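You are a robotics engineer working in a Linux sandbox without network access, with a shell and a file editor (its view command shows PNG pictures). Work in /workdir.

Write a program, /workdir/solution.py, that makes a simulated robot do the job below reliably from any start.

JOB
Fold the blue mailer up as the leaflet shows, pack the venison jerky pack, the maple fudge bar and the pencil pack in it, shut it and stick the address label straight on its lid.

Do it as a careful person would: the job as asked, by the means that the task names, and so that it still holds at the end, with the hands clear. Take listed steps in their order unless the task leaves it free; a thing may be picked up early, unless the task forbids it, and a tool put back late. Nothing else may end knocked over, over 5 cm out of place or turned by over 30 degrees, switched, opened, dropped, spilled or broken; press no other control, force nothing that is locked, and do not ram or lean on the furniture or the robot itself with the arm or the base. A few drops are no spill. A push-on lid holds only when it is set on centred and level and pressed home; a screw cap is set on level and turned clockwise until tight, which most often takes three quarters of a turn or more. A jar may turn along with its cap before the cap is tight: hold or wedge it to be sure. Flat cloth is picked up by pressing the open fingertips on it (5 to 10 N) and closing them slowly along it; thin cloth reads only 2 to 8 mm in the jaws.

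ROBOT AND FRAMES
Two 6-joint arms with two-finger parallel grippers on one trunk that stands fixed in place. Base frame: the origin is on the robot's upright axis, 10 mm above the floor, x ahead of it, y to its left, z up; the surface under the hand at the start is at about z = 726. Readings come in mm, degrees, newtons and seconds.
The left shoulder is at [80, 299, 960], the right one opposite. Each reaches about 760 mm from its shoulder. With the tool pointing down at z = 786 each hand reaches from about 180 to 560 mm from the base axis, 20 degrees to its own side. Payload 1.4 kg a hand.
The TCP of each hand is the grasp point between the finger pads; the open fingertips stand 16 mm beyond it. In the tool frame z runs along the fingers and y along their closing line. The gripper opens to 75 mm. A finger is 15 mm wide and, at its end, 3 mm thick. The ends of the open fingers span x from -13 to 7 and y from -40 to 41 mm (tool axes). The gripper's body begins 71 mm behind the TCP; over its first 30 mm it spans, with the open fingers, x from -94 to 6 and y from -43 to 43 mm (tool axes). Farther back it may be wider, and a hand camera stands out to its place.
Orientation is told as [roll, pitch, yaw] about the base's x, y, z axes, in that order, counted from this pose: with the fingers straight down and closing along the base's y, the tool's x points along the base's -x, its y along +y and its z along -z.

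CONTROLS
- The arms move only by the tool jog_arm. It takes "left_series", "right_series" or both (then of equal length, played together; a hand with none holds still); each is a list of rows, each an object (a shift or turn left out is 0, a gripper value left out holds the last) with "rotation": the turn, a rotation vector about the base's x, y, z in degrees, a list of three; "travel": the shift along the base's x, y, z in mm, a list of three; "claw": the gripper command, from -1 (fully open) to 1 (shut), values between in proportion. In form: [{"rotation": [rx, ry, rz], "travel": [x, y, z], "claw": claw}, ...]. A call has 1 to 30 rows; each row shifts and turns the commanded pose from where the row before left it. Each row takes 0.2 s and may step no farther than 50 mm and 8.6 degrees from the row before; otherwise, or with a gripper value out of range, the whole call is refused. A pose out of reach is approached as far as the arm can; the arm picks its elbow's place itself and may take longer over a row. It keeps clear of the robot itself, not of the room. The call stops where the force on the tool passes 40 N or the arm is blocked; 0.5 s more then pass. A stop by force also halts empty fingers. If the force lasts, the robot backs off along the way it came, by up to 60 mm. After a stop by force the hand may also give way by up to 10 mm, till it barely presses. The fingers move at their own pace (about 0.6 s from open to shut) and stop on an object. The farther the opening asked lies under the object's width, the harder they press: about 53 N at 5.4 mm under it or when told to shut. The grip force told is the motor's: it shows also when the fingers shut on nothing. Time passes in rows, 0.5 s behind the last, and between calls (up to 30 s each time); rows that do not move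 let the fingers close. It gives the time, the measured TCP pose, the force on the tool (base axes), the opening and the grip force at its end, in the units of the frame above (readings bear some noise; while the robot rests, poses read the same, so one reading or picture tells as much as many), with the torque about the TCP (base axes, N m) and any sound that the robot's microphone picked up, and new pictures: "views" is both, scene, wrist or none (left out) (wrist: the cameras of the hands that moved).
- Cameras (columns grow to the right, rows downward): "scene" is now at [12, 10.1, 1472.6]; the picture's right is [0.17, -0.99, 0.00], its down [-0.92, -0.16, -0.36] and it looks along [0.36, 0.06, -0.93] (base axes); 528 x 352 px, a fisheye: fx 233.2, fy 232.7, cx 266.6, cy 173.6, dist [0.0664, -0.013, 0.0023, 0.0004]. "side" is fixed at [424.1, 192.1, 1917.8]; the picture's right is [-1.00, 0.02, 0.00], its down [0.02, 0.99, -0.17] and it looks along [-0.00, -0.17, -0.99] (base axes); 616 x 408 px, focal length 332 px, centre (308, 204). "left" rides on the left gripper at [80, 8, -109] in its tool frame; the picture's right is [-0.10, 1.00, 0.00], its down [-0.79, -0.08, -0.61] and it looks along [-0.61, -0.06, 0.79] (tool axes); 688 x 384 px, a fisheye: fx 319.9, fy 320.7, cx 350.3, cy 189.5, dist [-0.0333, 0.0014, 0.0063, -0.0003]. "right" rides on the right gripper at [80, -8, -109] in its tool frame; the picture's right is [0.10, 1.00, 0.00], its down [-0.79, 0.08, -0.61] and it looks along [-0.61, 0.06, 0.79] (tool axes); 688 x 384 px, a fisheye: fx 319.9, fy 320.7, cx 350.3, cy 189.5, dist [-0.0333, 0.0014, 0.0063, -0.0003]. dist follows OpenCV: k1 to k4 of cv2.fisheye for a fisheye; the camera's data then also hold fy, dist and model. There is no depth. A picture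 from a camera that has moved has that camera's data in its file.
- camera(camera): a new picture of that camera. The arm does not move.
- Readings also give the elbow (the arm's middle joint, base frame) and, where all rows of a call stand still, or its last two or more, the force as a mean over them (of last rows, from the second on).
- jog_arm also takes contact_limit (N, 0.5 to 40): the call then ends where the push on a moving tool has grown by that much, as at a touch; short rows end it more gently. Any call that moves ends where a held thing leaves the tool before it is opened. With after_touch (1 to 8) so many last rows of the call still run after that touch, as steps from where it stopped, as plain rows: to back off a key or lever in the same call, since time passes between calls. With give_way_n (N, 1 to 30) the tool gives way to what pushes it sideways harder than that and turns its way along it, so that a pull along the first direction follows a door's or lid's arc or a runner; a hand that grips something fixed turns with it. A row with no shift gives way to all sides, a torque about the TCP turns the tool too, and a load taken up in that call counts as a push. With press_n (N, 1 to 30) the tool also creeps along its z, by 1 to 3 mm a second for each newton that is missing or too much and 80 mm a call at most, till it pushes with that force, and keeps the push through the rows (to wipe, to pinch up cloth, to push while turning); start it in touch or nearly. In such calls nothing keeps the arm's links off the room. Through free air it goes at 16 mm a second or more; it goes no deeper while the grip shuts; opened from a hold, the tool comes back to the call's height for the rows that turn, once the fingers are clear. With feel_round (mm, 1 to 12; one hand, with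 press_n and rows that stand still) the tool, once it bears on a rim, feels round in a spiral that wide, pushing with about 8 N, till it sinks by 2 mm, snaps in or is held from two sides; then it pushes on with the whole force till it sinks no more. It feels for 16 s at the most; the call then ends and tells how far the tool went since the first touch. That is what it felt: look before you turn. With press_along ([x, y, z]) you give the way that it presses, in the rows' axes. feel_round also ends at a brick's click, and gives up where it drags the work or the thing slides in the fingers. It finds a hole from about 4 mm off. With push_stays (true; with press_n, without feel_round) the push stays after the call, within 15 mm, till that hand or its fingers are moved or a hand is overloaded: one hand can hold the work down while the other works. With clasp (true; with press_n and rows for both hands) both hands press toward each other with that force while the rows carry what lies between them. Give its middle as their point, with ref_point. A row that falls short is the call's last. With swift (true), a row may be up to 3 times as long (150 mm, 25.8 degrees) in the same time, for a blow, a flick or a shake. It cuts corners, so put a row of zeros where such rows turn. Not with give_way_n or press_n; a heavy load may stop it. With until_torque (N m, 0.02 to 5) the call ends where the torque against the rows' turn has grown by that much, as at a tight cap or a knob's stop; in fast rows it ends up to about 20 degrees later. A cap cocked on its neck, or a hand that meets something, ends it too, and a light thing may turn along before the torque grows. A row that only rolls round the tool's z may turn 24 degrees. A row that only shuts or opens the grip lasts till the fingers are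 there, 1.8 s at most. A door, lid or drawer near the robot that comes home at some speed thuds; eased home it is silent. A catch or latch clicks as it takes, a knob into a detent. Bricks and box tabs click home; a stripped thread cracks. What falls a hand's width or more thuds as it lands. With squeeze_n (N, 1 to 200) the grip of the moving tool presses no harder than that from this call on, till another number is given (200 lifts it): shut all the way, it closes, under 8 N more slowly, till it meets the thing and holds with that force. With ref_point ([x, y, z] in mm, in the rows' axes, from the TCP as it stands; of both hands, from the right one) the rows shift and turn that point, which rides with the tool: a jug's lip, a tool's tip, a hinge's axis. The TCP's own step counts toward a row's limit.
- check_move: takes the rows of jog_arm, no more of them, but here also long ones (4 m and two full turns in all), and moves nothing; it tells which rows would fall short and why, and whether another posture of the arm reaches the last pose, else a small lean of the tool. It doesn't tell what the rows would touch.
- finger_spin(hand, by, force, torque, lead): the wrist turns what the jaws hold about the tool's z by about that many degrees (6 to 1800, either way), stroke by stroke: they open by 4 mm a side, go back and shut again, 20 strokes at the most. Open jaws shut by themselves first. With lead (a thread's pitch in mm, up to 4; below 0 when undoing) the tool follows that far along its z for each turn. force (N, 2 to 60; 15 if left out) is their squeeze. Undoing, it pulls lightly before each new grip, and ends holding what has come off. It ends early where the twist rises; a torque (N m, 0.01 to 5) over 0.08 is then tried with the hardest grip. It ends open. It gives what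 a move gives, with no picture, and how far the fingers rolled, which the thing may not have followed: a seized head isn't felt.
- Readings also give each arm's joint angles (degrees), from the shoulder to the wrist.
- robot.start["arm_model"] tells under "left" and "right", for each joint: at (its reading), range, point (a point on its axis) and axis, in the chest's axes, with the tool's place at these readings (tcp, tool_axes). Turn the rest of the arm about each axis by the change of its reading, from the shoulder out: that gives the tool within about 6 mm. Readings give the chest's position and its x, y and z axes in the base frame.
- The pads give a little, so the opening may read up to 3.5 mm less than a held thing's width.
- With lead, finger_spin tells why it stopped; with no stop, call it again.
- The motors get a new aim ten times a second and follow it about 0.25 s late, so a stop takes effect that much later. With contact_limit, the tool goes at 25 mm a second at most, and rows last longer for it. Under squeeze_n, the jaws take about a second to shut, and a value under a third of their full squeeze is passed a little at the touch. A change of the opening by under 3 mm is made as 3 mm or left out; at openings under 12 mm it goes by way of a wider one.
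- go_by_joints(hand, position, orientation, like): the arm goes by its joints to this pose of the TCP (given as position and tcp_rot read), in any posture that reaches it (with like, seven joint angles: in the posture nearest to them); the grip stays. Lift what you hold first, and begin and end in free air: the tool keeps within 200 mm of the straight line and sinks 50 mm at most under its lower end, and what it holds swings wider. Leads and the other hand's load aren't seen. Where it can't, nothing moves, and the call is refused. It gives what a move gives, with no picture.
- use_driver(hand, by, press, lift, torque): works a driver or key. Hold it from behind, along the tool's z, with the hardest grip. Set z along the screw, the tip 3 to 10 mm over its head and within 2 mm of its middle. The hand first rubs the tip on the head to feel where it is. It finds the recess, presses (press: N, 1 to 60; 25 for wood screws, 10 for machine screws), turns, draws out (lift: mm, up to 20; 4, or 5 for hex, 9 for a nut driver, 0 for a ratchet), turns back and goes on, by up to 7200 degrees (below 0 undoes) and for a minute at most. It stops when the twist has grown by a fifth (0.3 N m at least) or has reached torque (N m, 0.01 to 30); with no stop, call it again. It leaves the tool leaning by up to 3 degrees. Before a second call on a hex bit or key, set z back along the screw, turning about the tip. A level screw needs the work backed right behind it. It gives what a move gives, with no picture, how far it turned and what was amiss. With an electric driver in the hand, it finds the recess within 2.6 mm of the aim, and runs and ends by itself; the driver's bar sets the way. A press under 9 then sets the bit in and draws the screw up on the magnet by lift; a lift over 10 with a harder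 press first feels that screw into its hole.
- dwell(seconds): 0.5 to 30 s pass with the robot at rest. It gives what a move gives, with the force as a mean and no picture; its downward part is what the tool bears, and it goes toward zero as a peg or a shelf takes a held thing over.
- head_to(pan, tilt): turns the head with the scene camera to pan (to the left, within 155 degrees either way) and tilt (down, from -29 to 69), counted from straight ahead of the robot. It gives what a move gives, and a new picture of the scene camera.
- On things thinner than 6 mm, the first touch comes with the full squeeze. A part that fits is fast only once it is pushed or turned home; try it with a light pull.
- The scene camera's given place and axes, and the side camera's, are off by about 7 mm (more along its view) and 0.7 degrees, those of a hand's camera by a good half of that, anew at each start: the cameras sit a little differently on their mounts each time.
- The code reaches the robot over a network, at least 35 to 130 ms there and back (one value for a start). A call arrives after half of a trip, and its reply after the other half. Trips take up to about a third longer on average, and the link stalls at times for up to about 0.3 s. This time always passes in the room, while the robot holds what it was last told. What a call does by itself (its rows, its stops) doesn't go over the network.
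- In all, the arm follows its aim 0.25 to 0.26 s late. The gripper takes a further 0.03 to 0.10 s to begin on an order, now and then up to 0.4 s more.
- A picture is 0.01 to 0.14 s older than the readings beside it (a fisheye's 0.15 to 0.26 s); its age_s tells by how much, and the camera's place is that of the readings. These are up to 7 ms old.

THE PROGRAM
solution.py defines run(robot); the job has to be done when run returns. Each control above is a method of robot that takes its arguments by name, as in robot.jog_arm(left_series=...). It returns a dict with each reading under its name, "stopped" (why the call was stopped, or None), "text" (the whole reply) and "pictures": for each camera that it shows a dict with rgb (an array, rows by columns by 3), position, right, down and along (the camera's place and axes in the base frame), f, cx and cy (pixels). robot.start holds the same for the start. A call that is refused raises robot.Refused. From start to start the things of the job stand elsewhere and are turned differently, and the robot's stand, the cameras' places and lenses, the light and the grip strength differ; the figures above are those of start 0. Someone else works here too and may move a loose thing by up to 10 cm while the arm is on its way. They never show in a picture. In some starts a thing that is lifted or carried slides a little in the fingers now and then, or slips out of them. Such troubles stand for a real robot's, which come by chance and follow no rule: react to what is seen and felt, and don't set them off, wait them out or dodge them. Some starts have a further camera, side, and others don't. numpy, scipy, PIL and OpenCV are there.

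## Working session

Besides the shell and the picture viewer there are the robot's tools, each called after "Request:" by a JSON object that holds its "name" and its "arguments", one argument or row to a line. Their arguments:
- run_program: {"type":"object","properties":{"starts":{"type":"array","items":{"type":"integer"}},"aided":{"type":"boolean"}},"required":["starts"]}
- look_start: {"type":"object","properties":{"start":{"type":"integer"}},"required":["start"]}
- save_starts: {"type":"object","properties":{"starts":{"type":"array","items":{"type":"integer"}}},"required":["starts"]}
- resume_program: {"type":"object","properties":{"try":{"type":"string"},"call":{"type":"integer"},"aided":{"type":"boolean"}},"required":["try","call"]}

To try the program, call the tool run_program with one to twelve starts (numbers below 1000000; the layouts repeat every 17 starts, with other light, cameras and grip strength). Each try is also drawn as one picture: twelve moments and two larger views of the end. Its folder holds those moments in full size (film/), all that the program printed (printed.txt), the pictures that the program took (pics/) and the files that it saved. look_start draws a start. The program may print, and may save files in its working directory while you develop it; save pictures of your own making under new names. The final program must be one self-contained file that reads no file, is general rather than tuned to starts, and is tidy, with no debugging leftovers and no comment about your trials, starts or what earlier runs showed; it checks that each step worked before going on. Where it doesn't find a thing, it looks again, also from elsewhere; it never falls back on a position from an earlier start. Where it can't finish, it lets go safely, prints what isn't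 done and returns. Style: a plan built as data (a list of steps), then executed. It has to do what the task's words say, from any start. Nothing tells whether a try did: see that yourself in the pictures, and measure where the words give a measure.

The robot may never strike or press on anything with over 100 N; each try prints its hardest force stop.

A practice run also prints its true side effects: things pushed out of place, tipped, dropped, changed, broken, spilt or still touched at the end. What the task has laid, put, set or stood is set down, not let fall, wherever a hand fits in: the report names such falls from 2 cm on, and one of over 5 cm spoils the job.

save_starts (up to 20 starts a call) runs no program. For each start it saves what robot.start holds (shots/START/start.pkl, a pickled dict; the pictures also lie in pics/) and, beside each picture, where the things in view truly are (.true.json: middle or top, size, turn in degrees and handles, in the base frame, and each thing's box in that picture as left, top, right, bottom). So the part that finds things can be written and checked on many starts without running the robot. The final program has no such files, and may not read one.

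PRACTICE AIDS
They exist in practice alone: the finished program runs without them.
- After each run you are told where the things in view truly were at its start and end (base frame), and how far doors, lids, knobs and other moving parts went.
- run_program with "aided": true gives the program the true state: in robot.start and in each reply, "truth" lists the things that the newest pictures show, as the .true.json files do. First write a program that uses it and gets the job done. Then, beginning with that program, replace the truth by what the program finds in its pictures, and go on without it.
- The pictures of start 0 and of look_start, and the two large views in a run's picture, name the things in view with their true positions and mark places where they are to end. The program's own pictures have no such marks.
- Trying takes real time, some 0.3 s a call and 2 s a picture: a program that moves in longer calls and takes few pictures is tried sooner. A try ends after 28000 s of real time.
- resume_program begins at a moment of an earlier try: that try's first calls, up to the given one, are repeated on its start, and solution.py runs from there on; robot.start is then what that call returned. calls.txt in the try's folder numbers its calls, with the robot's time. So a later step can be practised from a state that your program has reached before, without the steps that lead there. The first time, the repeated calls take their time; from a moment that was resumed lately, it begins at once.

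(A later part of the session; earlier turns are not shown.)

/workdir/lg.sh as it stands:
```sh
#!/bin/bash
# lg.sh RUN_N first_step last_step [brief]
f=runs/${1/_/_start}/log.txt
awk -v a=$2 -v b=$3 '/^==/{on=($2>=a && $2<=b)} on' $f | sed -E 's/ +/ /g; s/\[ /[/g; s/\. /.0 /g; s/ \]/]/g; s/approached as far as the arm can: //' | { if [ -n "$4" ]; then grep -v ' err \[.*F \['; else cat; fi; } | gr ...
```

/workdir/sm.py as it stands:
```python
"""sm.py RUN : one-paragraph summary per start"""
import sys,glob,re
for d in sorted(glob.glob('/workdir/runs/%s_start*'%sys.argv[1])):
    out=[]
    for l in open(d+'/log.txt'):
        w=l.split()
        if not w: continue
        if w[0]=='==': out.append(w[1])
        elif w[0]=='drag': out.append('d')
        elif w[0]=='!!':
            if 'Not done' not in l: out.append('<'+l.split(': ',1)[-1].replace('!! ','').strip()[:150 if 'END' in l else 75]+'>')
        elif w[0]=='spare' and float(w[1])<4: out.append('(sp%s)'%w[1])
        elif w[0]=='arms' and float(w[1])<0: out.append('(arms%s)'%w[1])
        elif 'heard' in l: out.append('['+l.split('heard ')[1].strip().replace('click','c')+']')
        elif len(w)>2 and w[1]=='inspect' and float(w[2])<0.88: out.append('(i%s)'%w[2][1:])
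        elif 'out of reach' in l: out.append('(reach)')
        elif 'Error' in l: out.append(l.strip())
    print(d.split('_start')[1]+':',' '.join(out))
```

Request:
{"name": "run_program", "arguments": {
  "starts": [63,57,56,67,55,58,59,60,61,62],
  "aided": true
}}

```text
start 63: the program ran to its end; ended at 1598 s after 835 calls; force stops 0; side effects: none; picture: runs/082_start63/film.png
truly, at the start (base frame, mm): blue mailer middle [262.0, -180.0, 737.0], turned -84.0 degrees; venison jerky pack middle [415.0, 198.0, 748.0], turned -14.0 degrees; blue mailer inside top [266.0, -179.0, 739.0], turned -84.0 degrees; maple fudge bar middle [437.0, 275.0, 748.0], turned -16.0 degrees; pencil pack middle [460.0, 352.0, 748.0], turned -18.0 degrees; address label middle [295.0, -488.0, 811.0], turned -96.0 degrees; blue mailer back wall middle [357.0, -169.0, 737.0], turned to -0.0 degrees (shut 90.0, open 0.0); blue mailer left back ear middle [342.0, -48.0, 737.0], turned to 0.0 degrees (shut 90.0, open 0.0); blue mailer left outer wall middle [247.0, -46.0, 737.0], turned to -0.0 degrees (shut 90.0, open 0.0); blue mailer left inner wall middle [238.0, 33.0, 737.0], turned to 0.0 degrees (shut 90.0, open 0.0); blue mailer left wall top middle [242.0, -6.0, 737.0], turned to 0.0 degrees (shut 90.0, open 0.0); blue mailer lid middle [450.0, -158.0, 737.0], turned to -0.0 degrees (shut 90.0, open 0.0); blue mailer front wall middle [167.0, -190.0, 737.0], turned to 0.0 degrees (shut 90.0, open 0.0); blue mailer left lid wing middle [437.0, -45.0, 737.0], turned to 0.0 degrees (shut 90.0, open 0.0); blue mailer right back ear middle [369.0, -290.0, 737.0], turned to 0.0 degrees (shut 90.0, open 0.0); blue mailer left front ear middle [155.0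, -70.0, 737.0], turned to -0.0 degrees (shut 90.0, open 0.0)
truly, at the end (base frame, mm): blue mailer middle [423.0, -19.0, 737.0], turned -87.0 degrees; venison jerky pack middle [432.0, -21.0, 747.0], turned -87.0 degrees; blue mailer inside top [427.0, -18.0, 739.0], turned -87.0 degrees; maple fudge bar middle [431.0, -18.0, 763.0], turned -87.0 degrees; pencil pack middle [433.0, -18.0, 779.0], turned -87.0 degrees; address label middle [420.0, -44.0, 810.0], turned -88.0 degrees; treat tray middle [437.0, 274.0, 740.0], turned -16.0 degrees; label feeder middle [335.0, -492.0, 773.0], turned -96.0 degrees; blue mailer right wall top middle [428.0, -114.0, 810.0], turned to 90.8 degrees (shut 90.0, open 0.0); blue mailer left wall top middle [418.0, 76.0, 810.0], turned to 93.4 degrees (shut 90.0, open 0.0); blue mailer right outer wall middle [428.0, -117.0, 774.0], turned to 89.6 degrees (shut 90.0, open 0.0); blue mailer right front ear middle [395.0, -115.0, 773.0], turned to 89.5 degrees (shut 90.0, open 0.0); blue mailer left outer wall middle [418.0, 80.0, 774.0], turned to 89.6 degrees (shut 90.0, open 0.0); blue mailer left front ear middle [385.0, 75.0, 773.0], turned to 89.5 degrees (shut 90.0, open 0.0); blue mailer left lid wing middle [420.0, 69.0, 781.0], turned to 89.0 degrees (shut 90.0, open 0.0); blue mailer right lid wing middle [429.0, -106.0, 781.0], turned to 89.2 degrees (shut 90.0, open 0.0)
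truly, parts that move: blue mailer back wall turns from 90 (shut) to 0 (open) degrees: -0 at the start, -0 to 92.3 on the way, 91 at the end; blue mailer left back ear turns from 90 (shut) to 0 (open) degrees: 0 at the start, 0 to 144.4 on the way, 89.5 at the end; blue mailer left outer wall turns from 90 (shut) to 0 (open) degrees: -0 at the start, -0 to 90.3 on the way, 89.6 at the end; blue mailer left inner wall turns from 90 (shut) to 0 (open) degrees: 0 at the start, 0 to 110.1 on the way, 86.3 at the end; blue mailer left wall top turns from 90 (shut) to 0 (open) degrees: 0 at the start, 0 to 94 on the way, 93.4 at the end; blue mailer lid turns from 90 (shut) to 0 (open) degrees: -0 at the start, -1.4 to 91.3 on the way, 91.3 at the end; blue mailer front wall turns from 90 (shut) to 0 (open) degrees: 0 at the start, 0 to 158.8 on the way, 89.3 at the end; blue mailer left lid wing turns from 90 (shut) to 0 (open) degrees: 0 at the start, -2.7 to 92.1 on the way, 89 at the end

start 57: the program ran to its end; ended at 1009 s after 493 calls; force stops 0; side effects: none; picture: runs/082_start57/film.png
truly, at the start (base frame, mm): blue mailer middle [390.0, -121.0, 744.0], turned -107.0 degrees; venison jerky pack middle [557.0, 280.0, 755.0], turned -39.0 degrees; blue mailer inside top [394.0, -122.0, 746.0], turned -107.0 degrees; maple fudge bar middle [610.0, 340.0, 755.0], turned -41.0 degrees; pencil pack middle [663.0, 400.0, 755.0], turned -43.0 degrees; address label middle [443.0, -486.0, 818.0], turned -71.0 degrees; blue mailer front wall middle [299.0, -92.0, 744.0], turned to -0.0 degrees (shut 90.0, open 0.0); blue mailer right front ear middle [264.0, -208.0, 744.0], turned to -0.0 degrees (shut 90.0, open 0.0); blue mailer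 right outer wall middle [350.0, -249.0, 744.0], turned to -0.0 degrees (shut 90.0, open 0.0); blue mailer right wall top middle [338.0, -287.0, 744.0], turned to 0.0 degrees (shut 90.0, open 0.0); blue mailer left front ear middle [337.0, 23.0, 744.0], turned to -0.0 degrees (shut 90.0, open 0.0); blue mailer back wall middle [482.0, -149.0, 744.0], turned to -0.0 degrees (shut 90.0, open 0.0); blue mailer right inner wall middle [326.0, -325.0, 744.0], turned to 0.0 degrees (shut 90.0, open 0.0); blue mailer right back ear middle [444.0, -265.0, 744.0], turned to 0.0 degrees (shut 90.0, open 0.0); blue mailer left outer wall middle [431.0, 8.0, 744.0], turned to -0.0 degrees (shut 90.0, open 0.0); blue mailer left wall top middle [443.0, 46.0, 744.0], turned to 0.0 degrees (shut 90.0, open 0.0)
truly, at the end (base frame, mm): blue mailer middle [419.0, 12.0, 744.0], turned -78.0 degrees; venison jerky pack middle [426.0, 14.0, 754.0], turned -79.0 degrees; blue mailer inside top [423.0, 13.0, 746.0], turned -78.0 degrees; maple fudge bar middle [426.0, 17.0, 770.0], turned -78.0 degrees; pencil pack middle [429.0, 11.0, 786.0], turned -80.0 degrees; address label middle [419.0, -12.0, 816.0], turned -78.0 degrees; label feeder middle [481.0, -473.0, 780.0], turned -71.0 degrees; blue mailer left wall top middle [399.0, 105.0, 817.0], turned to 92.3 degrees (shut 90.0, open 0.0); blue mailer right wall top middle [439.0, -81.0, 817.0], turned to 89.9 degrees (shut 90.0, open 0.0); blue mailer right front ear middle [406.0, -88.0, 780.0], turned to 89.5 degrees (shut 90.0, open 0.0); blue mailer left outer wall middle [399.0, 109.0, 781.0], turned to 89.6 degrees (shut 90.0, open 0.0); blue mailer left back ear middle [431.0, 112.0, 779.0], turned to 89.5 degrees (shut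 90.0, open 0.0); blue mailer left lid wing middle [403.0, 98.0, 788.0], turned to 89.1 degrees (shut 90.0, open 0.0); blue mailer right outer wall middle [439.0, -84.0, 781.0], turned to 89.6 degrees (shut 90.0, open 0.0); blue mailer left inner wall middle [400.0, 102.0, 781.0], turned to 87.2 degrees (shut 90.0, open 0.0); blue mailer left front ear middle [367.0, 98.0, 780.0], turned to 89.5 degrees (shut 90.0, open 0.0)
truly, parts that move: blue mailer front wall turns from 90 (shut) to 0 (open) degrees: -0 at the start, -0 to 159.3 on the way, 89.3 at the end; blue mailer right front ear turns from 90 (shut) to 0 (open) degrees: -0 at the start, -71.6 to 143.3 on the way, 89.5 at the end; blue mailer right outer wall turns from 90 (shut) to 0 (open) degrees: -0 at the start, -0 to 90.3 on the way, 89.6 at the end; blue mailer right wall top turns from 90 (shut) to 0 (open) degrees: 0 at the start, 0 to 99.2 on the way, 89.9 at the end; blue mailer left front ear turns from 90 (shut) to 0 (open) degrees: -0 at the start, -71.6 to 143.4 on the way, 89.5 at the end; blue mailer back wall turns from 90 (shut) to 0 (open) degrees: -0 at the start, -0 to 92.3 on the way, 91 at the end; blue mailer right inner wall turns from 90 (shut) to 0 (open) degrees: 0 at the start, 0 to 104.3 on the way, 89.6 at the end; blue mailer right back ear turns from 90 (shut) to 0 (open) degrees: 0 at the start, 0 to 146.7 on the way, 89.5 at the end

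start 56: the program ran to its end; ended at 959 s after 485 calls; force stops 0; side effects: none; picture: runs/082_start56/film.png
truly, at the start (base frame, mm): blue mailer middle [339.0, -25.0, 730.0], turned -73.0 degrees; venison jerky pack middle [484.0, 369.0, 740.0], turned -4.0 degrees; blue mailer inside top [343.0, -24.0, 731.0], turned -73.0 degrees; maple fudge bar middle [492.0, 448.0, 740.0], turned -6.0 degrees; pencil pack middle [500.0, 528.0, 740.0], turned -8.0 degrees; address label middle [428.0, -342.0, 803.0], turned -65.0 degrees; blue mailer front wall middle [248.0, -53.0, 730.0], turned to 0.0 degrees (shut 90.0, open 0.0); blue mailer right front ear middle [284.0, -168.0, 730.0], turned to -0.0 degrees (shut 90.0, open 0.0); blue mailer right outer wall middle [378.0, -154.0, 730.0], turned to -0.0 degrees (shut 90.0, open 0.0); blue mailer left front ear middle [213.0, 64.0, 730.0], turned to -0.0 degrees (shut 90.0, open 0.0); blue mailer left outer wall middle [299.0, 104.0, 730.0], turned to -0.0 degrees (shut 90.0, open 0.0); blue mailer back wall middle [430.0, 3.0, 730.0], turned to -0.0 degrees (shut 90.0, open 0.0); blue mailer right wall top middle [390.0, -192.0, 730.0], turned to 0.0 degrees (shut 90.0, open 0.0); blue mailer left inner wall middle [276.0, 180.0, 730.0], turned to 0.0 degrees (shut 90.0, open 0.0); blue mailer right back ear middle [464.0, -113.0, 730.0], turned to 0.0 degrees (shut 90.0, open 0.0); blue mailer left wall top middle [288.0, 142.0, 730.0], turned to 0.0 degrees (shut 90.0, open 0.0)
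truly, at the end (base frame, mm): blue mailer middle [433.0, 26.0, 730.0], turned -76.0 degrees; venison jerky pack middle [440.0, 26.0, 739.0], turned -76.0 degrees; blue mailer inside top [437.0, 27.0, 731.0], turned -76.0 degrees; maple fudge bar middle [439.0, 27.0, 755.0], turned -76.0 degrees; pencil pack middle [437.0, 28.0, 771.0], turned -77.0 degrees; address label middle [440.0, 1.0, 802.0], turned -75.0 degrees; label feeder middle [465.0, -326.0, 766.0], turned -65.0 degrees; treat tray middle [492.0, 448.0, 733.0], turned -6.0 degrees; blue mailer left wall top middle [410.0, 119.0, 803.0], turned to 88.3 degrees (shut 90.0, open 0.0); blue mailer right wall top middle [456.0, -66.0, 803.0], turned to 90.7 degrees (shut 90.0, open 0.0); blue mailer right front ear middle [424.0, -74.0, 765.0], turned to 89.5 degrees (shut 90.0, open 0.0); blue mailer left outer wall middle [409.0, 122.0, 766.0], turned to 89.6 degrees (shut 90.0, open 0.0); blue mailer left back ear middle [440.0, 126.0, 764.0], turned to 89.5 degrees (shut 90.0, open 0.0); blue mailer left lid wing middle [413.0, 111.0, 773.0], turned to 89.2 degrees (shut 90.0, open 0.0); blue mailer left inner wall middle [410.0, 115.0, 767.0], turned to 91.1 degrees (shut 90.0, open 0.0); blue mailer right outer wall middle [457.0, -69.0, 766.0], turned to 89.6 degrees (shut 90.0, open 0.0)
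truly, parts that move: blue mailer front wall turns from 90 (shut) to 0 (open) degrees: 0 at the start, 0 to 158.4 on the way, 89.3 at the end; blue mailer right front ear turns from 90 (shut) to 0 (open) degrees: -0 at the start, -68.7 to 143 on the way, 89.5 at the end; blue mailer right outer wall turns from 90 (shut) to 0 (open) degrees: -0 at the start, -0 to 90.3 on the way, 89.6 at the end; blue mailer left front ear turns from 90 (shut) to 0 (open) degrees: -0 at the start, -68.7 to 143.7 on the way, 89.5 at the end; blue mailer left outer wall turns from 90 (shut) to 0 (open) degrees: -0 at the start, -0 to 90.3 on the way, 89.6 at the end; blue mailer back wall turns from 90 (shut) to 0 (open) degrees: -0 at the start, -0 to 92.3 on the way, 91 at the end; blue mailer right wall top turns from 90 (shut) to 0 (open) degrees: 0 at the start, 0 to 99.1 on the way, 90.7 at the end; blue mailer left inner wall turns from 90 (shut) to 0 (open) degrees: 0 at the start, 0 to 110.6 on the way, 91.1 at the end

start 67: the program ran to its end; ended at 1033 s after 527 calls; force stops 0; side effects: none; picture: runs/082_start67/film.png
truly, at the start (base frame, mm): blue mailer middle [315.0, -69.0, 746.0], turned -73.0 degrees; venison jerky pack middle [536.0, 314.0, 756.0], turned 75.0 degrees; blue mailer inside top [319.0, -68.0, 747.0], turned -73.0 degrees; maple fudge bar middle [460.0, 337.0, 756.0], turned 73.0 degrees; pencil pack middle [383.0, 360.0, 756.0], turned 71.0 degrees; address label middle [352.0, -402.0, 820.0], turned -104.0 degrees; blue mailer front wall middle [224.0, -98.0, 746.0], turned to 0.0 degrees (shut 90.0, open 0.0); blue mailer left front ear middle [189.0, 19.0, 746.0], turned to -0.0 degrees (shut 90.0, open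 0.0); blue mailer left outer wall middle [275.0, 60.0, 746.0], turned to -0.0 degrees (shut 90.0, open 0.0); blue mailer back wall middle [406.0, -41.0, 746.0], turned to -0.0 degrees (shut 90.0, open 0.0); blue mailer right front ear middle [261.0, -213.0, 746.0], turned to -0.0 degrees (shut 90.0, open 0.0); blue mailer right outer wall middle [355.0, -198.0, 746.0], turned to -0.0 degrees (shut 90.0, open 0.0); blue mailer left wall top middle [263.0, 98.0, 746.0], turned to 0.0 degrees (shut 90.0, open 0.0); blue mailer left back ear middle [369.0, 75.0, 746.0], turned to 0.0 degrees (shut 90.0, open 0.0); blue mailer right back ear middle [441.0, -157.0, 746.0], turned to 0.0 degrees (shut 90.0, open 0.0); blue mailer right wall top middle [367.0, -236.0, 746.0], turned to 0.0 degrees (shut 90.0, open 0.0)
truly, at the end (base frame, mm): blue mailer middle [422.0, -7.0, 746.0], turned -88.0 degrees; venison jerky pack middle [431.0, -5.0, 755.0], turned -88.0 degrees; blue mailer inside top [426.0, -6.0, 747.0], turned -88.0 degrees; maple fudge bar middle [430.0, -11.0, 771.0], turned -89.0 degrees; pencil pack middle [431.0, -6.0, 787.0], turned -88.0 degrees; address label middle [422.0, -28.0, 818.0], turned -89.0 degrees; label feeder middle [391.0, -412.0, 782.0], turned -104.0 degrees; treat tray middle [460.0, 337.0, 749.0], turned 73.0 degrees; blue mailer left wall top middle [419.0, 88.0, 819.0], turned to 91.1 degrees (shut 90.0, open 0.0); blue mailer right wall top middle [425.0, -102.0, 819.0], turned to 91.4 degrees (shut 90.0, open 0.0); blue mailer left outer wall middle [419.0, 92.0, 783.0], turned to 89.6 degrees (shut 90.0, open 0.0); blue mailer right outer wall middle [425.0, -105.0, 783.0], turned to 89.6 degrees (shut 90.0, open 0.0); blue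 mailer right front ear middle [392.0, -103.0, 781.0], turned to 89.5 degrees (shut 90.0, open 0.0); blue mailer left front ear middle [386.0, 87.0, 781.0], turned to 89.5 degrees (shut 90.0, open 0.0); blue mailer left lid wing middle [420.0, 81.0, 789.0], turned to 89.0 degrees (shut 90.0, open 0.0); blue mailer left inner wall middle [419.0, 85.0, 783.0], turned to 88.6 degrees (shut 90.0, open 0.0)
truly, parts that move: blue mailer front wall turns from 90 (shut) to 0 (open) degrees: 0 at the start, 0 to 159.2 on the way, 89.3 at the end; blue mailer left front ear turns from 90 (shut) to 0 (open) degrees: -0 at the start, -71.4 to 143.6 on the way, 89.5 at the end; blue mailer left outer wall turns from 90 (shut) to 0 (open) degrees: -0 at the start, -0 to 90.3 on the way, 89.6 at the end; blue mailer back wall turns from 90 (shut) to 0 (open) degrees: -0 at the start, -0 to 92 on the way, 91 at the end; blue mailer right front ear turns from 90 (shut) to 0 (open) degrees: -0 at the start, -71.4 to 142.8 on the way, 89.5 at the end; blue mailer right outer wall turns from 90 (shut) to 0 (open) degrees: -0 at the start, -0.2 to 90.3 on the way, 89.6 at the end; blue mailer left wall top turns from 90 (shut) to 0 (open) degrees: 0 at the start, 0 to 92.9 on the way, 91.1 at the end; blue mailer left back ear turns from 90 (shut) to 0 (open) degrees: 0 at the start, 0 to 146 on the way, 89.5 at the end

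start 55: the program ran to its end; ended at 894 s after 436 calls; force stops 0; side effects: none; picture: runs/082_start55/film.png
truly, at the start (base frame, mm): blue mailer middle [418.0, 33.0, 734.0], turned -85.0 degrees; venison jerky pack middle [652.0, 446.0, 745.0], turned 113.0 degrees; blue mailer inside top [422.0, 34.0, 736.0], turned -85.0 degrees; maple fudge bar middle [577.0, 417.0, 745.0], turned 111.0 degrees; pencil pack middle [502.0, 389.0, 745.0], turned 109.0 degrees; address label middle [393.0, -334.0, 808.0], turned -126.0 degrees; label feeder middle [425.0, -358.0, 770.0], turned -126.0 degrees; blue mailer right inner wall middle [435.0, -180.0, 734.0], turned to 0.0 degrees (shut 90.0, open 0.0); blue mailer right wall top middle [432.0, -141.0, 734.0], turned to 0.0 degrees (shut 90.0, open 0.0); blue mailer right outer wall middle [429.0, -101.0, 734.0], turned to -0.0 degrees (shut 90.0, open 0.0); blue mailer right front ear middle [334.0, -95.0, 734.0], turned to -0.0 degrees (shut 90.0, open 0.0); treat tray middle [577.0, 417.0, 737.0], turned 111.0 degrees; blue mailer left inner wall middle [400.0, 247.0, 734.0], turned to 0.0 degrees (shut 90.0, open 0.0); blue mailer right back ear middle [522.0, -80.0, 734.0], turned to 0.0 degrees (shut 90.0, open 0.0)
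truly, at the end (base frame, mm): blue mailer middle [424.0, 21.0, 734.0], turned -82.0 degrees; venison jerky pack middle [434.0, 18.0, 760.0], turned 96.0 degrees; blue mailer inside top [428.0, 22.0, 736.0], turned -82.0 degrees; maple fudge bar middle [433.0, 19.0, 744.0], turned 96.0 degrees; pencil pack middle [434.0, 18.0, 776.0], turned -83.0 degrees; address label middle [423.0, -1.0, 806.0], turned -82.0 degrees; label feeder middle [425.0, -358.0, 770.0], turned -126.0 degrees; blue mailer left wall top middle [411.0, 115.0, 807.0], turned to 93.4 degrees (shut 90.0, open 0.0); blue mailer right wall top middle [436.0, -73.0, 807.0], turned to 92.3 degrees (shut 90.0, open 0.0); blue mailer right front ear middle [404.0, -78.0, 770.0], turned to 89.5 degrees (shut 90.0, open 0.0); treat tray middle [577.0, 417.0, 737.0], turned 111.0 degrees; blue mailer left outer wall middle [410.0, 119.0, 771.0], turned to 89.6 degrees (shut 90.0, open 0.0); blue mailer right outer wall middle [437.0, -77.0, 771.0], turned to 89.6 degrees (shut 90.0, open 0.0); blue mailer left back ear middle [442.0, 120.0, 769.0], turned to 89.5 degrees (shut 90.0, open 0.0); blue mailer left lid wing middle [413.0, 108.0, 778.0], turned to 89.0 degrees (shut 90.0, open 0.0); blue mailer left inner wall middle [411.0, 112.0, 771.0], turned to 86.2 degrees (shut 90.0, open 0.0)
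truly, parts that move: blue mailer right inner wall turns from 90 (shut) to 0 (open) degrees: 0 at the start, 0 to 103.3 on the way, 87.2 at the end; blue mailer right wall top turns from 90 (shut) to 0 (open) degrees: 0 at the start, 0 to 99.1 on the way, 92.3 at the end; blue mailer right outer wall turns from 90 (shut) to 0 (open) degrees: -0 at the start, -0 to 90.3 on the way, 89.6 at the end; blue mailer right front ear turns from 90 (shut) to 0 (open) degrees: -0 at the start, -64.6 to 143.1 on the way, 89.5 at the end; blue mailer left inner wall turns from 90 (shut) to 0 (open) degrees: 0 at the start, 0 to 109.7 on the way, 86.2 at the end; blue mailer right back ear turns from 90 (shut) to 0 (open) degrees: 0 at the start, 0 to 143.6 on the way, 89.5 at the end; blue mailer left wall top turns from 90 (shut) to 0 (open) degrees: 0 at the start, 0 to 94.1 on the way, 93.4 at the end; blue mailer left front ear turns from 90 (shut) to 0 (open) degrees: -0 at the start, -64.6 to 143.8 on the way, 89.5 at the end

start 58: the program ran to its end; ended at 926 s after 467 calls; force stops 0; side effects: none; picture: runs/082_start58/film.png
truly, at the start (base frame, mm): blue mailer middle [384.0, -113.0, 730.0], turned -109.0 degrees; venison jerky pack middle [284.0, 289.0, 741.0], turned -82.0 degrees; blue mailer inside top [388.0, -114.0, 732.0], turned -109.0 degrees; maple fudge bar middle [363.0, 296.0, 741.0], turned -84.0 degrees; pencil pack middle [443.0, 304.0, 741.0], turned -86.0 degrees; address label middle [378.0, -419.0, 804.0], turned -78.0 degrees; blue mailer left front ear middle [334.0, 32.0, 730.0], turned to -0.0 degrees (shut 90.0, open 0.0); blue mailer front wall middle [294.0, -82.0, 730.0], turned to 0.0 degrees (shut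 90.0, open 0.0); blue mailer left inner wall middle [453.0, 90.0, 730.0], turned to 0.0 degrees (shut 90.0, open 0.0); treat tray middle [363.0, 296.0, 733.0], turned -84.0 degrees; blue mailer left wall top middle [440.0, 52.0, 730.0], turned to 0.0 degrees (shut 90.0, open 0.0); blue mailer right front ear middle [256.0, -198.0, 730.0], turned to -0.0 degrees (shut 90.0, open 0.0); blue mailer left outer wall middle [427.0, 15.0, 730.0], turned to -0.0 degrees (shut 90.0, open 0.0); blue mailer right outer wall middle [340.0, -241.0, 730.0], turned to -0.0 degrees (shut 90.0, open 0.0); blue mailer right wall top middle [327.0, -279.0, 730.0], turned to 0.0 degrees (shut 90.0, open 0.0); blue mailer back wall middle [474.0, -144.0, 730.0], turned to -0.0 degrees (shut 90.0, open 0.0)
truly, at the end (base frame, mm): blue mailer middle [414.0, -16.0, 730.0], turned -88.0 degrees; venison jerky pack middle [424.0, -15.0, 740.0], turned 91.0 degrees; blue mailer inside top [418.0, -15.0, 732.0], turned -88.0 degrees; maple fudge bar middle [423.0, -16.0, 756.0], turned 91.0 degrees; pencil pack middle [423.0, -17.0, 772.0], turned 91.0 degrees; address label middle [410.0, -44.0, 803.0], turned -90.0 degrees; label feeder middle [418.0, -411.0, 766.0], turned -78.0 degrees; treat tray middle [363.0, 296.0, 733.0], turned -84.0 degrees; blue mailer right wall top middle [417.0, -111.0, 803.0], turned to 91.2 degrees (shut 90.0, open 0.0); blue mailer left wall top middle [411.0, 80.0, 803.0], turned to 93.2 degrees (shut 90.0, open 0.0); blue mailer right outer wall middle [417.0, -114.0, 767.0], turned to 89.6 degrees (shut 90.0, open 0.0); blue mailer right front ear middle [384.0, -112.0, 766.0], turned to 89.5 degrees (shut 90.0, open 0.0); blue mailer left outer wall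 middle [411.0, 83.0, 767.0], turned to 89.6 degrees (shut 90.0, open 0.0); blue mailer left front ear middle [379.0, 79.0, 766.0], turned to 89.5 degrees (shut 90.0, open 0.0); blue mailer right lid wing middle [418.0, -103.0, 774.0], turned to 89.2 degrees (shut 90.0, open 0.0); blue mailer right inner wall middle [417.0, -107.0, 767.0], turned to 88.2 degrees (shut 90.0, open 0.0)
truly, parts that move: blue mailer left front ear turns from 90 (shut) to 0 (open) degrees: -0 at the start, -65.8 to 143.5 on the way, 89.5 at the end; blue mailer front wall turns from 90 (shut) to 0 (open) degrees: 0 at the start, 0 to 157.6 on the way, 89.3 at the end; blue mailer left inner wall turns from 90 (shut) to 0 (open) degrees: 0 at the start, 0 to 108.9 on the way, 86.2 at the end; blue mailer left wall top turns from 90 (shut) to 0 (open) degrees: 0 at the start, 0 to 94.1 on the way, 93.2 at the end; blue mailer right front ear turns from 90 (shut) to 0 (open) degrees: -0 at the start, -65.8 to 143.1 on the way, 89.5 at the end; blue mailer left outer wall turns from 90 (shut) to 0 (open) degrees: -0 at the start, -0 to 90.3 on the way, 89.6 at the end; blue mailer right outer wall turns from 90 (shut) to 0 (open) degrees: -0 at the start, -0.6 to 90.3 on the way, 89.6 at the end; blue mailer right wall top turns from 90 (shut) to 0 (open) degrees: 0 at the start, 0 to 99.2 on the way, 91.2 at the end

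start 59: the program ran to its end; ended at 1002 s after 509 calls; force stops 0; side effects: none; picture: runs/082_start59/film.png
truly, at the start (base frame, mm): blue mailer middle [438.0, -55.0, 736.0], turned -113.0 degrees; venison jerky pack middle [423.0, 403.0, 746.0], turned 164.0 degrees; blue mailer inside top [442.0, -56.0, 737.0], turned -113.0 degrees; maple fudge bar middle [398.0, 326.0, 746.0], turned 162.0 degrees; pencil pack middle [374.0, 250.0, 746.0], turned 160.0 degrees; address label middle [448.0, -411.0, 809.0], turned -120.0 degrees; blue mailer front wall middle [351.0, -17.0, 736.0], turned to 0.0 degrees (shut 90.0, open 0.0); blue mailer right front ear middle [304.0, -129.0, 736.0], turned to -0.0 degrees (shut 90.0, open 0.0); blue mailer right outer wall middle [385.0, -179.0, 736.0], turned to -0.0 degrees (shut 90.0, open 0.0); blue mailer right wall top middle [369.0, -215.0, 736.0], turned to 0.0 degrees (shut 90.0, open 0.0); blue mailer right inner wall middle [354.0, -252.0, 736.0], turned to 0.0 degrees (shut 90.0, open 0.0); blue mailer left front ear middle [399.0, 94.0, 736.0], turned to -0.0 degrees (shut 90.0, open 0.0); blue mailer right back ear middle [477.0, -203.0, 736.0], turned to 0.0 degrees (shut 90.0, open 0.0); blue mailer back wall middle [526.0, -92.0, 736.0], turned to -0.0 degrees (shut 90.0, open 0.0); blue mailer left outer wall middle [491.0, 69.0, 736.0], turned to -0.0 degrees (shut 90.0, open 0.0); treat tray middle [398.0, 326.0, 739.0], turned 162.0 degrees
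truly, at the end (base frame, mm): blue mailer middle [419.0, -5.0, 736.0], turned -87.0 degrees; venison jerky pack middle [428.0, -5.0, 745.0], turned 92.0 degrees; blue mailer inside top [423.0, -5.0, 737.0], turned -87.0 degrees; maple fudge bar middle [425.0, -7.0, 761.0], turned 92.0 degrees; pencil pack middle [427.0, -6.0, 777.0], turned 91.0 degrees; address label middle [416.0, -27.0, 808.0], turned -88.0 degrees; treat tray middle [399.0, 328.0, 739.0], turned 162.0 degrees; label feeder middle [484.0, -431.0, 772.0], turned -120.0 degrees; blue mailer left wall top middle [414.0, 90.0, 809.0], turned to 89.6 degrees (shut 90.0, open 0.0); blue mailer right wall top middle [424.0, -100.0, 809.0], turned to 90.8 degrees (shut 90.0, open 0.0); blue mailer left outer wall middle [414.0, 94.0, 773.0], turned to 89.6 degrees (shut 90.0, open 0.0); blue mailer left front ear middle [382.0, 88.0, 771.0], turned to 89.5 degrees (shut 90.0, open 0.0); blue mailer right outer wall middle [424.0, -103.0, 773.0], turned to 89.6 degrees (shut 90.0, open 0.0); blue mailer left lid wing middle [417.0, 83.0, 779.0], turned to 89.2 degrees (shut 90.0, open 0.0); blue mailer left inner wall middle [415.0, 86.0, 773.0], turned to 89.9 degrees (shut 90.0, open 0.0); blue mailer left back ear middle [446.0, 92.0, 771.0], turned to 89.5 degrees (shut 90.0, open 0.0)
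truly, parts that move: blue mailer front wall turns from 90 (shut) to 0 (open) degrees: 0 at the start, 0 to 147.1 on the way, 89.4 at the end; blue mailer right front ear turns from 90 (shut) to 0 (open) degrees: -0 at the start, -27.9 to 143.7 on the way, 89.5 at the end; blue mailer right outer wall turns from 90 (shut) to 0 (open) degrees: -0 at the start, -0 to 90.3 on the way, 89.6 at the end; blue mailer right wall top turns from 90 (shut) to 0 (open) degrees: 0 at the start, 0 to 99.1 on the way, 90.8 at the end; blue mailer right inner wall turns from 90 (shut) to 0 (open) degrees: 0 at the start, 0 to 100.6 on the way, 88.6 at the end; blue mailer left front ear turns from 90 (shut) to 0 (open) degrees: -0 at the start, -27.9 to 143.4 on the way, 89.5 at the end; blue mailer right back ear turns from 90 (shut) to 0 (open) degrees: 0 at the start, 0 to 145.7 on the way, 89.5 at the end; blue mailer back wall turns from 90 (shut) to 0 (open) degrees: -0 at the start, -0.1 to 92.3 on the way, 90.9 at the end

start 60: the program ran to its end; ended at 973 s after 490 calls; force stops 0; side effects: none; picture: runs/082_start60/film.png
truly, at the start (base frame, mm): blue mailer middle [424.0, -51.0, 730.0], turned -81.0 degrees; venison jerky pack middle [502.0, 322.0, 741.0], turned -91.0 degrees; blue mailer inside top [428.0, -50.0, 732.0], turned -81.0 degrees; maple fudge bar middle [582.0, 319.0, 741.0], turned -93.0 degrees; pencil pack middle [662.0, 315.0, 741.0], turned -95.0 degrees; address label middle [437.0, -421.0, 804.0], turned -116.0 degrees; blue mailer front wall middle [330.0, -66.0, 730.0], turned to 0.0 degrees (shut 90.0, open 0.0); blue mailer right front ear middle [351.0, -186.0, 730.0], turned to -0.0 degrees (shut 90.0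, open 0.0); blue mailer left front ear middle [312.0, 54.0, 730.0], turned to -0.0 degrees (shut 90.0, open 0.0); blue mailer right outer wall middle [446.0, -184.0, 730.0], turned to -0.0 degrees (shut 90.0, open 0.0); blue mailer left outer wall middle [402.0, 82.0, 730.0], turned to -0.0 degrees (shut 90.0, open 0.0); blue mailer right wall top middle [452.0, -224.0, 730.0], turned to 0.0 degrees (shut 90.0, open 0.0); blue mailer back wall middle [519.0, -36.0, 730.0], turned to -0.0 degrees (shut 90.0, open 0.0); blue mailer right inner wall middle [459.0, -262.0, 730.0], turned to 0.0 degrees (shut 90.0, open 0.0); blue mailer left wall top middle [396.0, 121.0, 730.0], turned to 0.0 degrees (shut 90.0, open 0.0); blue mailer right back ear middle [537.0, -156.0, 730.0], turned to 0.0 degrees (shut 90.0, open 0.0)
truly, at the end (base frame, mm): blue mailer middle [422.0, -16.0, 730.0], turned -91.0 degrees; venison jerky pack middle [429.0, -16.0, 740.0], turned 87.0 degrees; blue mailer inside top [426.0, -16.0, 732.0], turned -91.0 degrees; maple fudge bar middle [428.0, -16.0, 756.0], turned -92.0 degrees; pencil pack middle [431.0, -16.0, 772.0], turned 88.0 degrees; address label middle [419.0, -37.0, 803.0], turned -91.0 degrees; label feeder middle [473.0, -438.0, 766.0], turned -116.0 degrees; blue mailer left wall top middle [424.0, 79.0, 803.0], turned to 91.4 degrees (shut 90.0, open 0.0); blue mailer right wall top middle [421.0, -111.0, 803.0], turned to 90.9 degrees (shut 90.0, open 0.0); treat tray middle [582.0, 319.0, 733.0], turned -93.0 degrees; blue mailer left outer wall middle [424.0, 82.0, 767.0], turned to 89.6 degrees (shut 90.0, open 0.0); blue mailer left front ear middle [391.0, 80.0, 766.0], turned to 89.5 degrees (shut 90.0, open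 0.0); blue mailer right outer wall middle [421.0, -115.0, 767.0], turned to 89.6 degrees (shut 90.0, open 0.0); blue mailer left lid wing middle [426.0, 72.0, 774.0], turned to 88.6 degrees (shut 90.0, open 0.0); blue mailer right front ear middle [388.0, -111.0, 766.0], turned to 89.5 degrees (shut 90.0, open 0.0); blue mailer left inner wall middle [424.0, 76.0, 767.0], turned to 88.6 degrees (shut 90.0, open 0.0)
truly, parts that move: blue mailer front wall turns from 90 (shut) to 0 (open) degrees: 0 at the start, 0 to 158.9 on the way, 89.4 at the end; blue mailer right front ear turns from 90 (shut) to 0 (open) degrees: -0 at the start, -70.2 to 143.2 on the way, 89.5 at the end; blue mailer left front ear turns from 90 (shut) to 0 (open) degrees: -0 at the start, -70.2 to 143.4 on the way, 89.5 at the end; blue mailer right outer wall turns from 90 (shut) to 0 (open) degrees: -0 at the start, -0 to 90.3 on the way, 89.6 at the end; blue mailer left outer wall turns from 90 (shut) to 0 (open) degrees: -0 at the start, -0 to 90.3 on the way, 89.6 at the end; blue mailer right wall top turns from 90 (shut) to 0 (open) degrees: 0 at the start, 0 to 98.9 on the way, 90.9 at the end; blue mailer back wall turns from 90 (shut) to 0 (open) degrees: -0 at the start, -0 to 91 on the way, 90.9 at the end; blue mailer right inner wall turns from 90 (shut) to 0 (open) degrees: 0 at the start, 0 to 106.3 on the way, 88.5 at the end

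start 61: the program ran to its end; ended at 925 s after 468 calls; force stops 0; side effects: none; picture: runs/082_start61/film.png
truly, at the start (base frame, mm): blue mailer middle [439.0, -34.0, 731.0], turned -80.0 degrees; venison jerky pack middle [525.0, 415.0, 741.0], turned 120.0 degrees; blue mailer inside top [443.0, -33.0, 732.0], turned -80.0 degrees; maple fudge bar middle [454.0, 378.0, 741.0], turned 118.0 degrees; pencil pack middle [383.0, 341.0, 741.0], turned 116.0 degrees; address label middle [376.0, -412.0, 805.0], turned -98.0 degrees; label feeder middle [416.0, -418.0, 767.0], turned -98.0 degrees; blue mailer left inner wall middle [404.0, 177.0, 731.0], turned to 0.0 degrees (shut 90.0, open 0.0); blue mailer left wall top middle [410.0, 139.0, 731.0], turned to 0.0 degrees (shut 90.0, open 0.0); blue mailer left front ear middle [326.0, 70.0, 731.0], turned to -0.0 degrees (shut 90.0, open 0.0); blue mailer left outer wall middle [417.0, 99.0, 731.0], turned to -0.0 degrees (shut 90.0, open 0.0); treat tray middle [454.0, 378.0, 734.0], turned 118.0 degrees; blue mailer right inner wall middle [475.0, -245.0, 731.0], turned to 0.0 degrees (shut 90.0, open 0.0); blue mailer right front ear middle [367.0, -169.0, 731.0], turned to -0.0 degrees (shut 90.0, open 0.0); blue mailer left back ear middle [512.0, 102.0, 731.0], turned to 0.0 degrees (shut 90.0, open 0.0); blue mailer right wall top middle [469.0, -206.0, 731.0], turned to 0.0 degrees (shut 90.0, open 0.0)
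truly, at the end (base frame, mm): blue mailer middle [417.0, -11.0, 731.0], turned -90.0 degrees; venison jerky pack middle [424.0, -12.0, 740.0], turned 90.0 degrees; blue mailer inside top [421.0, -11.0, 732.0], turned -90.0 degrees; maple fudge bar middle [424.0, -7.0, 756.0], turned -90.0 degrees; pencil pack middle [423.0, -7.0, 772.0], turned -90.0 degrees; address label middle [408.0, -35.0, 803.0], turned -90.0 degrees; label feeder middle [416.0, -418.0, 767.0], turned -98.0 degrees; treat tray middle [454.0, 378.0, 734.0], turned 118.0 degrees; blue mailer right wall top middle [418.0, -107.0, 804.0], turned to 90.0 degrees (shut 90.0, open 0.0); blue mailer left wall top middle [416.0, 84.0, 804.0], turned to 90.2 degrees (shut 90.0, open 0.0); blue mailer right outer wall middle [418.0, -110.0, 768.0], turned to 89.6 degrees (shut 90.0, open 0.0); blue mailer right front ear middle [385.0, -107.0, 766.0], turned to 89.5 degrees (shut 90.0, open 0.0); blue mailer left outer wall middle [416.0, 87.0, 768.0], turned to 89.6 degrees (shut 90.0, open 0.0); blue mailer left front ear middle [383.0, 84.0, 766.0], turned to 89.5 degrees (shut 90.0, open 0.0); blue mailer right inner wall middle [418.0, -103.0, 768.0], turned to 89.4 degrees (shut 90.0, open 0.0); blue mailer right lid wing middle [419.0, -99.0, 774.0], turned to 89.2 degrees (shut 90.0, open 0.0)
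truly, parts that move: blue mailer left inner wall turns from 90 (shut) to 0 (open) degrees: 0 at the start, 0 to 109.9 on the way, 89.2 at the end; blue mailer left wall top turns from 90 (shut) to 0 (open) degrees: 0 at the start, 0 to 92.8 on the way, 90.2 at the end; blue mailer left front ear turns from 90 (shut) to 0 (open) degrees: -0 at the start, -69 to 143.1 on the way, 89.5 at the end; blue mailer left outer wall turns from 90 (shut) to 0 (open) degrees: -0 at the start, -0.1 to 90.3 on the way, 89.6 at the end; blue mailer right inner wall turns from 90 (shut) to 0 (open) degrees: 0 at the start, 0 to 105.3 on the way, 89.4 at the end; blue mailer right front ear turns from 90 (shut) to 0 (open) degrees: -0 at the start, -69 to 143.5 on the way, 89.5 at the end; blue mailer left back ear turns from 90 (shut) to 0 (open) degrees: 0 at the start, 0 to 146.8 on the way, 89.5 at the end; blue mailer right wall top turns from 90 (shut) to 0 (open) degrees: 0 at the start, 0 to 99.1 on the way, 90 at the end

start 62: the program ran to its end; ended at 873 s after 441 calls; force stops 0; side effects: none; picture: runs/082_start62/film.png
truly, at the start (base frame, mm): blue mailer middle [352.0, -4.0, 735.0], turned -89.0 degrees; venison jerky pack middle [437.0, 415.0, 745.0], turned -109.0 degrees; blue mailer inside top [356.0, -4.0, 736.0], turned -89.0 degrees; maple fudge bar middle [512.0, 386.0, 745.0], turned -111.0 degrees; pencil pack middle [586.0, 357.0, 745.0], turned -113.0 degrees; address label middle [381.0, -385.0, 808.0], turned -88.0 degrees; blue mailer front wall middle [256.0, -6.0, 735.0], turned to 0.0 degrees (shut 90.0, open 0.0); blue mailer right front ear middle [260.0, -127.0, 735.0], turned to -0.0 degrees (shut 90.0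, open 0.0); blue mailer right outer wall middle [354.0, -139.0, 735.0], turned to -0.0 degrees (shut 90.0, open 0.0); blue mailer left front ear middle [255.0, 116.0, 735.0], turned to -0.0 degrees (shut 90.0, open 0.0); blue mailer right wall top middle [355.0, -179.0, 735.0], turned to 0.0 degrees (shut 90.0, open 0.0); blue mailer back wall middle [447.0, -2.0, 735.0], turned to -0.0 degrees (shut 90.0, open 0.0); blue mailer left outer wall middle [349.0, 131.0, 735.0], turned to -0.0 degrees (shut 90.0, open 0.0); blue mailer right back ear middle [448.0, -123.0, 735.0], turned to 0.0 degrees (shut 90.0, open 0.0); blue mailer right inner wall middle [356.0, -218.0, 735.0], turned to 0.0 degrees (shut 90.0, open 0.0); blue mailer left wall top middle [348.0, 171.0, 735.0], turned to 0.0 degrees (shut 90.0, open 0.0)
truly, at the end (base frame, mm): blue mailer middle [420.0, -7.0, 735.0], turned -88.0 degrees; venison jerky pack middle [427.0, -8.0, 744.0], turned 92.0 degrees; blue mailer inside top [424.0, -7.0, 736.0], turned -88.0 degrees; maple fudge bar middle [427.0, -8.0, 760.0], turned 92.0 degrees; pencil pack middle [426.0, -10.0, 776.0], turned 92.0 degrees; address label middle [419.0, -34.0, 807.0], turned -89.0 degrees; label feeder middle [422.0, -384.0, 771.0], turned -88.0 degrees; treat tray middle [513.0, 385.0, 738.0], turned -111.0 degrees; blue mailer left wall top middle [416.0, 88.0, 808.0], turned to 91.9 degrees (shut 90.0, open 0.0); blue mailer right wall top middle [423.0, -102.0, 808.0], turned to 91.1 degrees (shut 90.0, open 0.0); blue mailer left outer wall middle [416.0, 91.0, 771.0], turned to 89.6 degrees (shut 90.0, open 0.0); blue mailer left front ear middle [384.0, 87.0, 770.0], turned to 89.5 degrees (shut 90.0, open 0.0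); blue mailer right outer wall middle [423.0, -106.0, 771.0], turned to 89.6 degrees (shut 90.0, open 0.0); blue mailer left lid wing middle [418.0, 80.0, 778.0], turned to 89.2 degrees (shut 90.0, open 0.0); blue mailer right front ear middle [390.0, -103.0, 770.0], turned to 89.5 degrees (shut 90.0, open 0.0); blue mailer left inner wall middle [417.0, 84.0, 771.0], turned to 87.5 degrees (shut 90.0, open 0.0)
truly, parts that move: blue mailer front wall turns from 90 (shut) to 0 (open) degrees: 0 at the start, 0 to 149.7 on the way, 89.3 at the end; blue mailer right front ear turns from 90 (shut) to 0 (open) degrees: -0 at the start, -38.3 to 143.1 on the way, 89.5 at the end; blue mailer right outer wall turns from 90 (shut) to 0 (open) degrees: -0 at the start, -0.1 to 90.3 on the way, 89.6 at the end; blue mailer left front ear turns from 90 (shut) to 0 (open) degrees: -0 at the start, -38.3 to 143.2 on the way, 89.5 at the end; blue mailer right wall top turns from 90 (shut) to 0 (open) degrees: 0 at the start, 0 to 98.9 on the way, 91.1 at the end; blue mailer back wall turns from 90 (shut) to 0 (open) degrees: -0 at the start, -0.1 to 92.3 on the way, 91 at the end; blue mailer left outer wall turns from 90 (shut) to 0 (open) degrees: -0 at the start, -0 to 90.3 on the way, 89.6 at the end; blue mailer right back ear turns from 90 (shut) to 0 (open) degrees: 0 at the start, 0 to 146.4 on the way, 89.5 at the end
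```

```bash
cd /workdir; cp -r src /tmp/src_082; python3 sm.py 082 | sed -E 's/ ven\[.*add/ add/'
```

```text
55: 0 1 2 3 4 5 6 7 8 9 [c, c] 11 [c, c] 13 13 13 15 16 17 18 19 21 <END t894 clicks 2 add[21, -4, 72] y0 t2>
56: 0 1 d 2 3 4 d 5 6 7 8 9 [c, c] (reach) <settle left 260 [-1.3  1.3 -1.5]> 11 [c, c] 13 14 15 16 d 17 18 19 21 d <END t959 clicks 2 add[25, 0, 72] y1 t2>
57: 0 1 2 3 4 d 5 6 7 8 9 [c, c] 11 d [c, c] 13 14 15 <the pencil pack is not where it was> 15 16 d 17 18 19 21 d <END t1009 clicks 2 add[23, -4, 72] y0 t2>
58: 0 1 2 3 d 4 5 6 7 8 9 d [c, c] 11 d [c, c] 13 14 15 16 d 17 18 19 21 <END t926 clicks 2 add[27, -4, 73] y-2 t2>
59: 0 1 2 3 d 4 5 6 7 d 8 9 d [c, c] 11 d [c, c] (reach) <settle right 300 [-0.4  0.6  1. ]> 13 14 <something is in the left hand's way> 14 <the maple fudge bar is not where it was> 14 15 16 d 17 18 19 21 <END t1002 clicks 2 add[21, -4, 72] y-1 t2>
60: 0 1 d 1 1 2 3 4 5 6 7 8 9 [c, c] 11 [c, c] 13 14 15 15 16 d 17 18 19 21 <END t973 clicks 2 add[21, -2, 73] y0 t2>
61: 0 1 d 2 3 4 5 6 7 8 9 d [c, c] 11 d [c, c] 13 14 15 16 d 17 18 19 21 <END t925 clicks 2 add[24, -9, 72] y0 t2>
62: 0 1 2 3 4 5 6 7 8 9 d [c, c] 11 [c, c] 13 14 15 16 d 17 18 19 21 <END t873 clicks 2 add[26, -1, 72] y-1 t2>
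63: 0 1 d 2 d 3 d d d d d (sp-17) (reach) (reach) (reach) <a pose was out of reach> (reach) (reach) <settle right 219 [-0.3 -2.  -0.4]> 3 d d d d d (sp-14) (reach) (reach) <a pose was out of reach> (reach) (reach) (reach) <settle right 316 [-0.3 -0.   1. ]> 3 d d d d d (sp-11) (reach) <settle right 414 [-0.3 -0.4 -1. ]> 4 d d (sp2) 5 5 6 7 d 8 9 d [c, c] 11 d [c, c] 13 14 <something is in the left hand's way> 14 <the maple fudge bar is not where it was> 14 15 16 d 17 18 19 21 <END t1598 clicks 2 add[24, -4, 73] y-1 t2>
67: 0 1 d (reach) (reach) (reach) (reach) (reach) (reach) (reach) (reach) (reach) (reach) (reach) (reach) (reach) (reach) (reach) (reach) (reach) (reach) <settle right 105 [-5.9  1.2 -2.3]> 2 3 (reach) (reach) (reach) <settle left 146 [ 2.   0.9 -0.5]> 4 d 5 6 7 8 9 d [c, c] 11 d [c, c] 13 14 15 16 d 17 18 19 21 21 <the address label is not where it was> 21 <END t1033 clicks 2 add[20, 0, 72] y-1 t2>
```

```bash
cd /workdir && python3 sr.py 082 | cut -c1-130; ./lg.sh 082_60 1 1 | grep -v -E " [lr] \[-?(1[0-9][0-9]|3[0-9][0-9])\." | cut -c1-110; ./lg.sh 082_67 1 1 | grep -v "out of reach" | tail -12 | cut -c1-110
```

```text
56.256 l can't take that pose from  0 3 [38, 28, 129, -4, 108, 32] [82, 0, -125] [229, 100, 818] pl46 gap42
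59.295 r can't take that pose from  0 3 [29, 26, 131, -2, 110, 37] [82, 0, -125] [252, -125, 823] pl70 gap46
63.210 r would meet the robot's bod 10 0 [-12, -18, 152, 41, 90, 58] [-1, -43, -31] [169, -311, 869] pl4 gap208
63.312 r would meet the robot's bod 9 0 [-11, -8, 153, 30, 90, 55] [-1, -54, -63] [171, -318, 872] pl3 gap184
63.404 r would meet the robot's bod 8 0 [-11, -11, 153, 35, 90, 54] [-1, -46, -46] [174, -317, 866] pl6 gap203
67.083 r would meet the robot's bod 9 0 [42, 18, 140, 17, 88, -77] [-77, 51, -63] [186, -123, 823] pl14 gap278
67.135 l would meet the robot's bod 9 2 [33, 23, 138, -1, 79, 61] [82, 0, -125] [188, 74, 878] pl11 gap207
== 1 lift the front wall's edge call 64 t98
 drag to [385.2 -0.4 729.5] -88
 68 peek [424.2 -52.1 729.5 -80.6] err [0.2 -1.1 0.5 0.4] fit 0.88
 70 blue[388, -5, 730] y-88 t0
 70 t123 l [-208.5 -9.1 -0.7] err [5.1 1.2 -8.7] F [-2.4 -1.3 8.7] g 0.0
 70 t123 r [82.7 -55.6 0.7] err [0.1 2.1 -7.3] F [-0.7 -4.1 2.2] g 0.0
 71 t124 l [-212.8 -9.4 42.3] err [0.8 0.9 -10.7] F [0.7 1.1 -1.2] g 0.0
 71 t124 r [83.5 -56.1 43.9] err [0.9 1.6 -9.1] F [-1.4 3.2 -2.3] g 0.0
 79 inspect 0.96 [387.3 -5.9 729.5 -88.3] err [-0.7 -0.9 0.5 -0.3] fit 0.98
 spare 24 lying 27
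 81 peek [385.7 -8.9 729.5 -88.4] err [-2.3 -3.9 0.5 -0.4] fit 0.77
 82 t139 l [-77.2 -64.2 2.5] err [-2.2 -3.2 -0.0] F [2.5 -1.7 23.1] g 75.0
 83 fw=5
 83 t145 l [-76.0 -59.2 3.4] err [-1.0 -0.2 0.9] F [1.6 -3.0 21.9] g 68.9
 84 blue[387, -5, 730] y-88 t0 fw=0
 84 t151 l [-77.0 -55.6 -1.1] err [-2.0 3.4 -3.6] F [-1.4 -0.6 15.4] g 55.7
 85 t154 l [-74.7 -64.1 53.9] err [0.3 0.9 1.4] F [-0.6 -0.4 -0.7] g 74.8
 91 inspect 0.96 [386.3 -6.1 729.5 -88.1] err [-0.7 -1.1 0.5 -0.1] fit 0.98
== 1 lift the front wall's edge call 91 t159
 spare 25 lying 29
 93 peek [384.9 -8.7 729.5 -88.2] err [-2.1 -3.7 0.5 -0.2] fit 0.84
 94 t165 l [-74.3 -63.5 3.3] err [0.7 -2.5 0.8] F [2.0 -2.8 22.0] g 74.8
 95 fw=5
 95 t170 l [-74.3 -59.8 3.5] err [0.7 -0.8 1.0] F [1.2 -1.7 23.8] g 68.4
 96 blue[386, -5, 730] y-88 t0 fw=0
 96 t176 l [-75.4 -55.6 -0.7] err [-0.4 3.4 -3.2] F [-1.9 -2.2 14.5] g 55.2
 97 t179 l [-72.0 -64.5 55.2] err [3.0 0.5 2.7] F [-0.0 -0.6 -2.4] g 75.0
 103 inspect 0.96 [385.2 -6.3 729.5 -88.1] err [-0.8 -1.3 0.5 -0.1] fit 0.98
== 1 lift the front wall's edge call 103 t185
 spare 25 lying 30
 105 peek [384.0 -9.0 729.5 -88.2] err [-2.0 -4.0 0.5 -0.2] fit 0.83
 106 t190 l [-73.1 -62.4 3.2] err [1.9 -1.4 0.7] F [0.8 -2.3 23.7] g 75.0
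 107 fw=5
 107 t195 l [-73.3 -59.0 3.5] err [1.7 0.0 1.0] F [1.6 -2.4 21.3] g 69.5
 108 fw=38
 108 t201 l [-76.0 -57.5 2.8] err [-1.0 1.5 0.3] F [0.2 -0.2 19.5] g 69.3
 109 fw=14
 109 t204 l [-73.3 -63.4 53.8] err [1.7 1.6 1.3] F [0.1 1.2 -1.5] g 75.0
 115 inspect 0.96 [385.3 -6.2 729.5 -88.2] err [-0.7 -1.2 0.5 -0.2] fit 0.98
 79 inspect 0.97 [326.3 -56.4 743.6 -62.5] err [-0.7 0.6 -1.4 0.5] fit 0.96
 spare 8 lying 34
 81 peek [324.9 -55.3 743.6 -62.4] err [-2.1 1.7 -1.4 0.6] fit 0.88
 82 t140 r [76.2 -62.7 -0.5] err [1.2 -1.7 -3.0] F [-7.7 -6.0 27.2] g 74.5
 101 fw=4
 101 t156 r [75.3 -59.3 2.1] err [0.3 -0.3 -0.4] F [-2.7 -2.6 18.2] g 67.9
 102 fw=36
 102 t162 r [76.6 -59.4 3.1] err [1.6 -0.4 0.6] F [-1.8 -2.4 17.1] g 67.9
 103 fw=14
 103 t165 r [78.3 -61.3 54.1] err [3.3 3.7 1.6] F [-0.3 0.3 -2.0] g 74.9
!! settle right 105 [-5.9 1.2 -2.3]
 110 inspect 0.97 [325.8 -56.2 743.6 -62.4] err [-1.2 0.8 -1.4 0.6] fit 0.97
```

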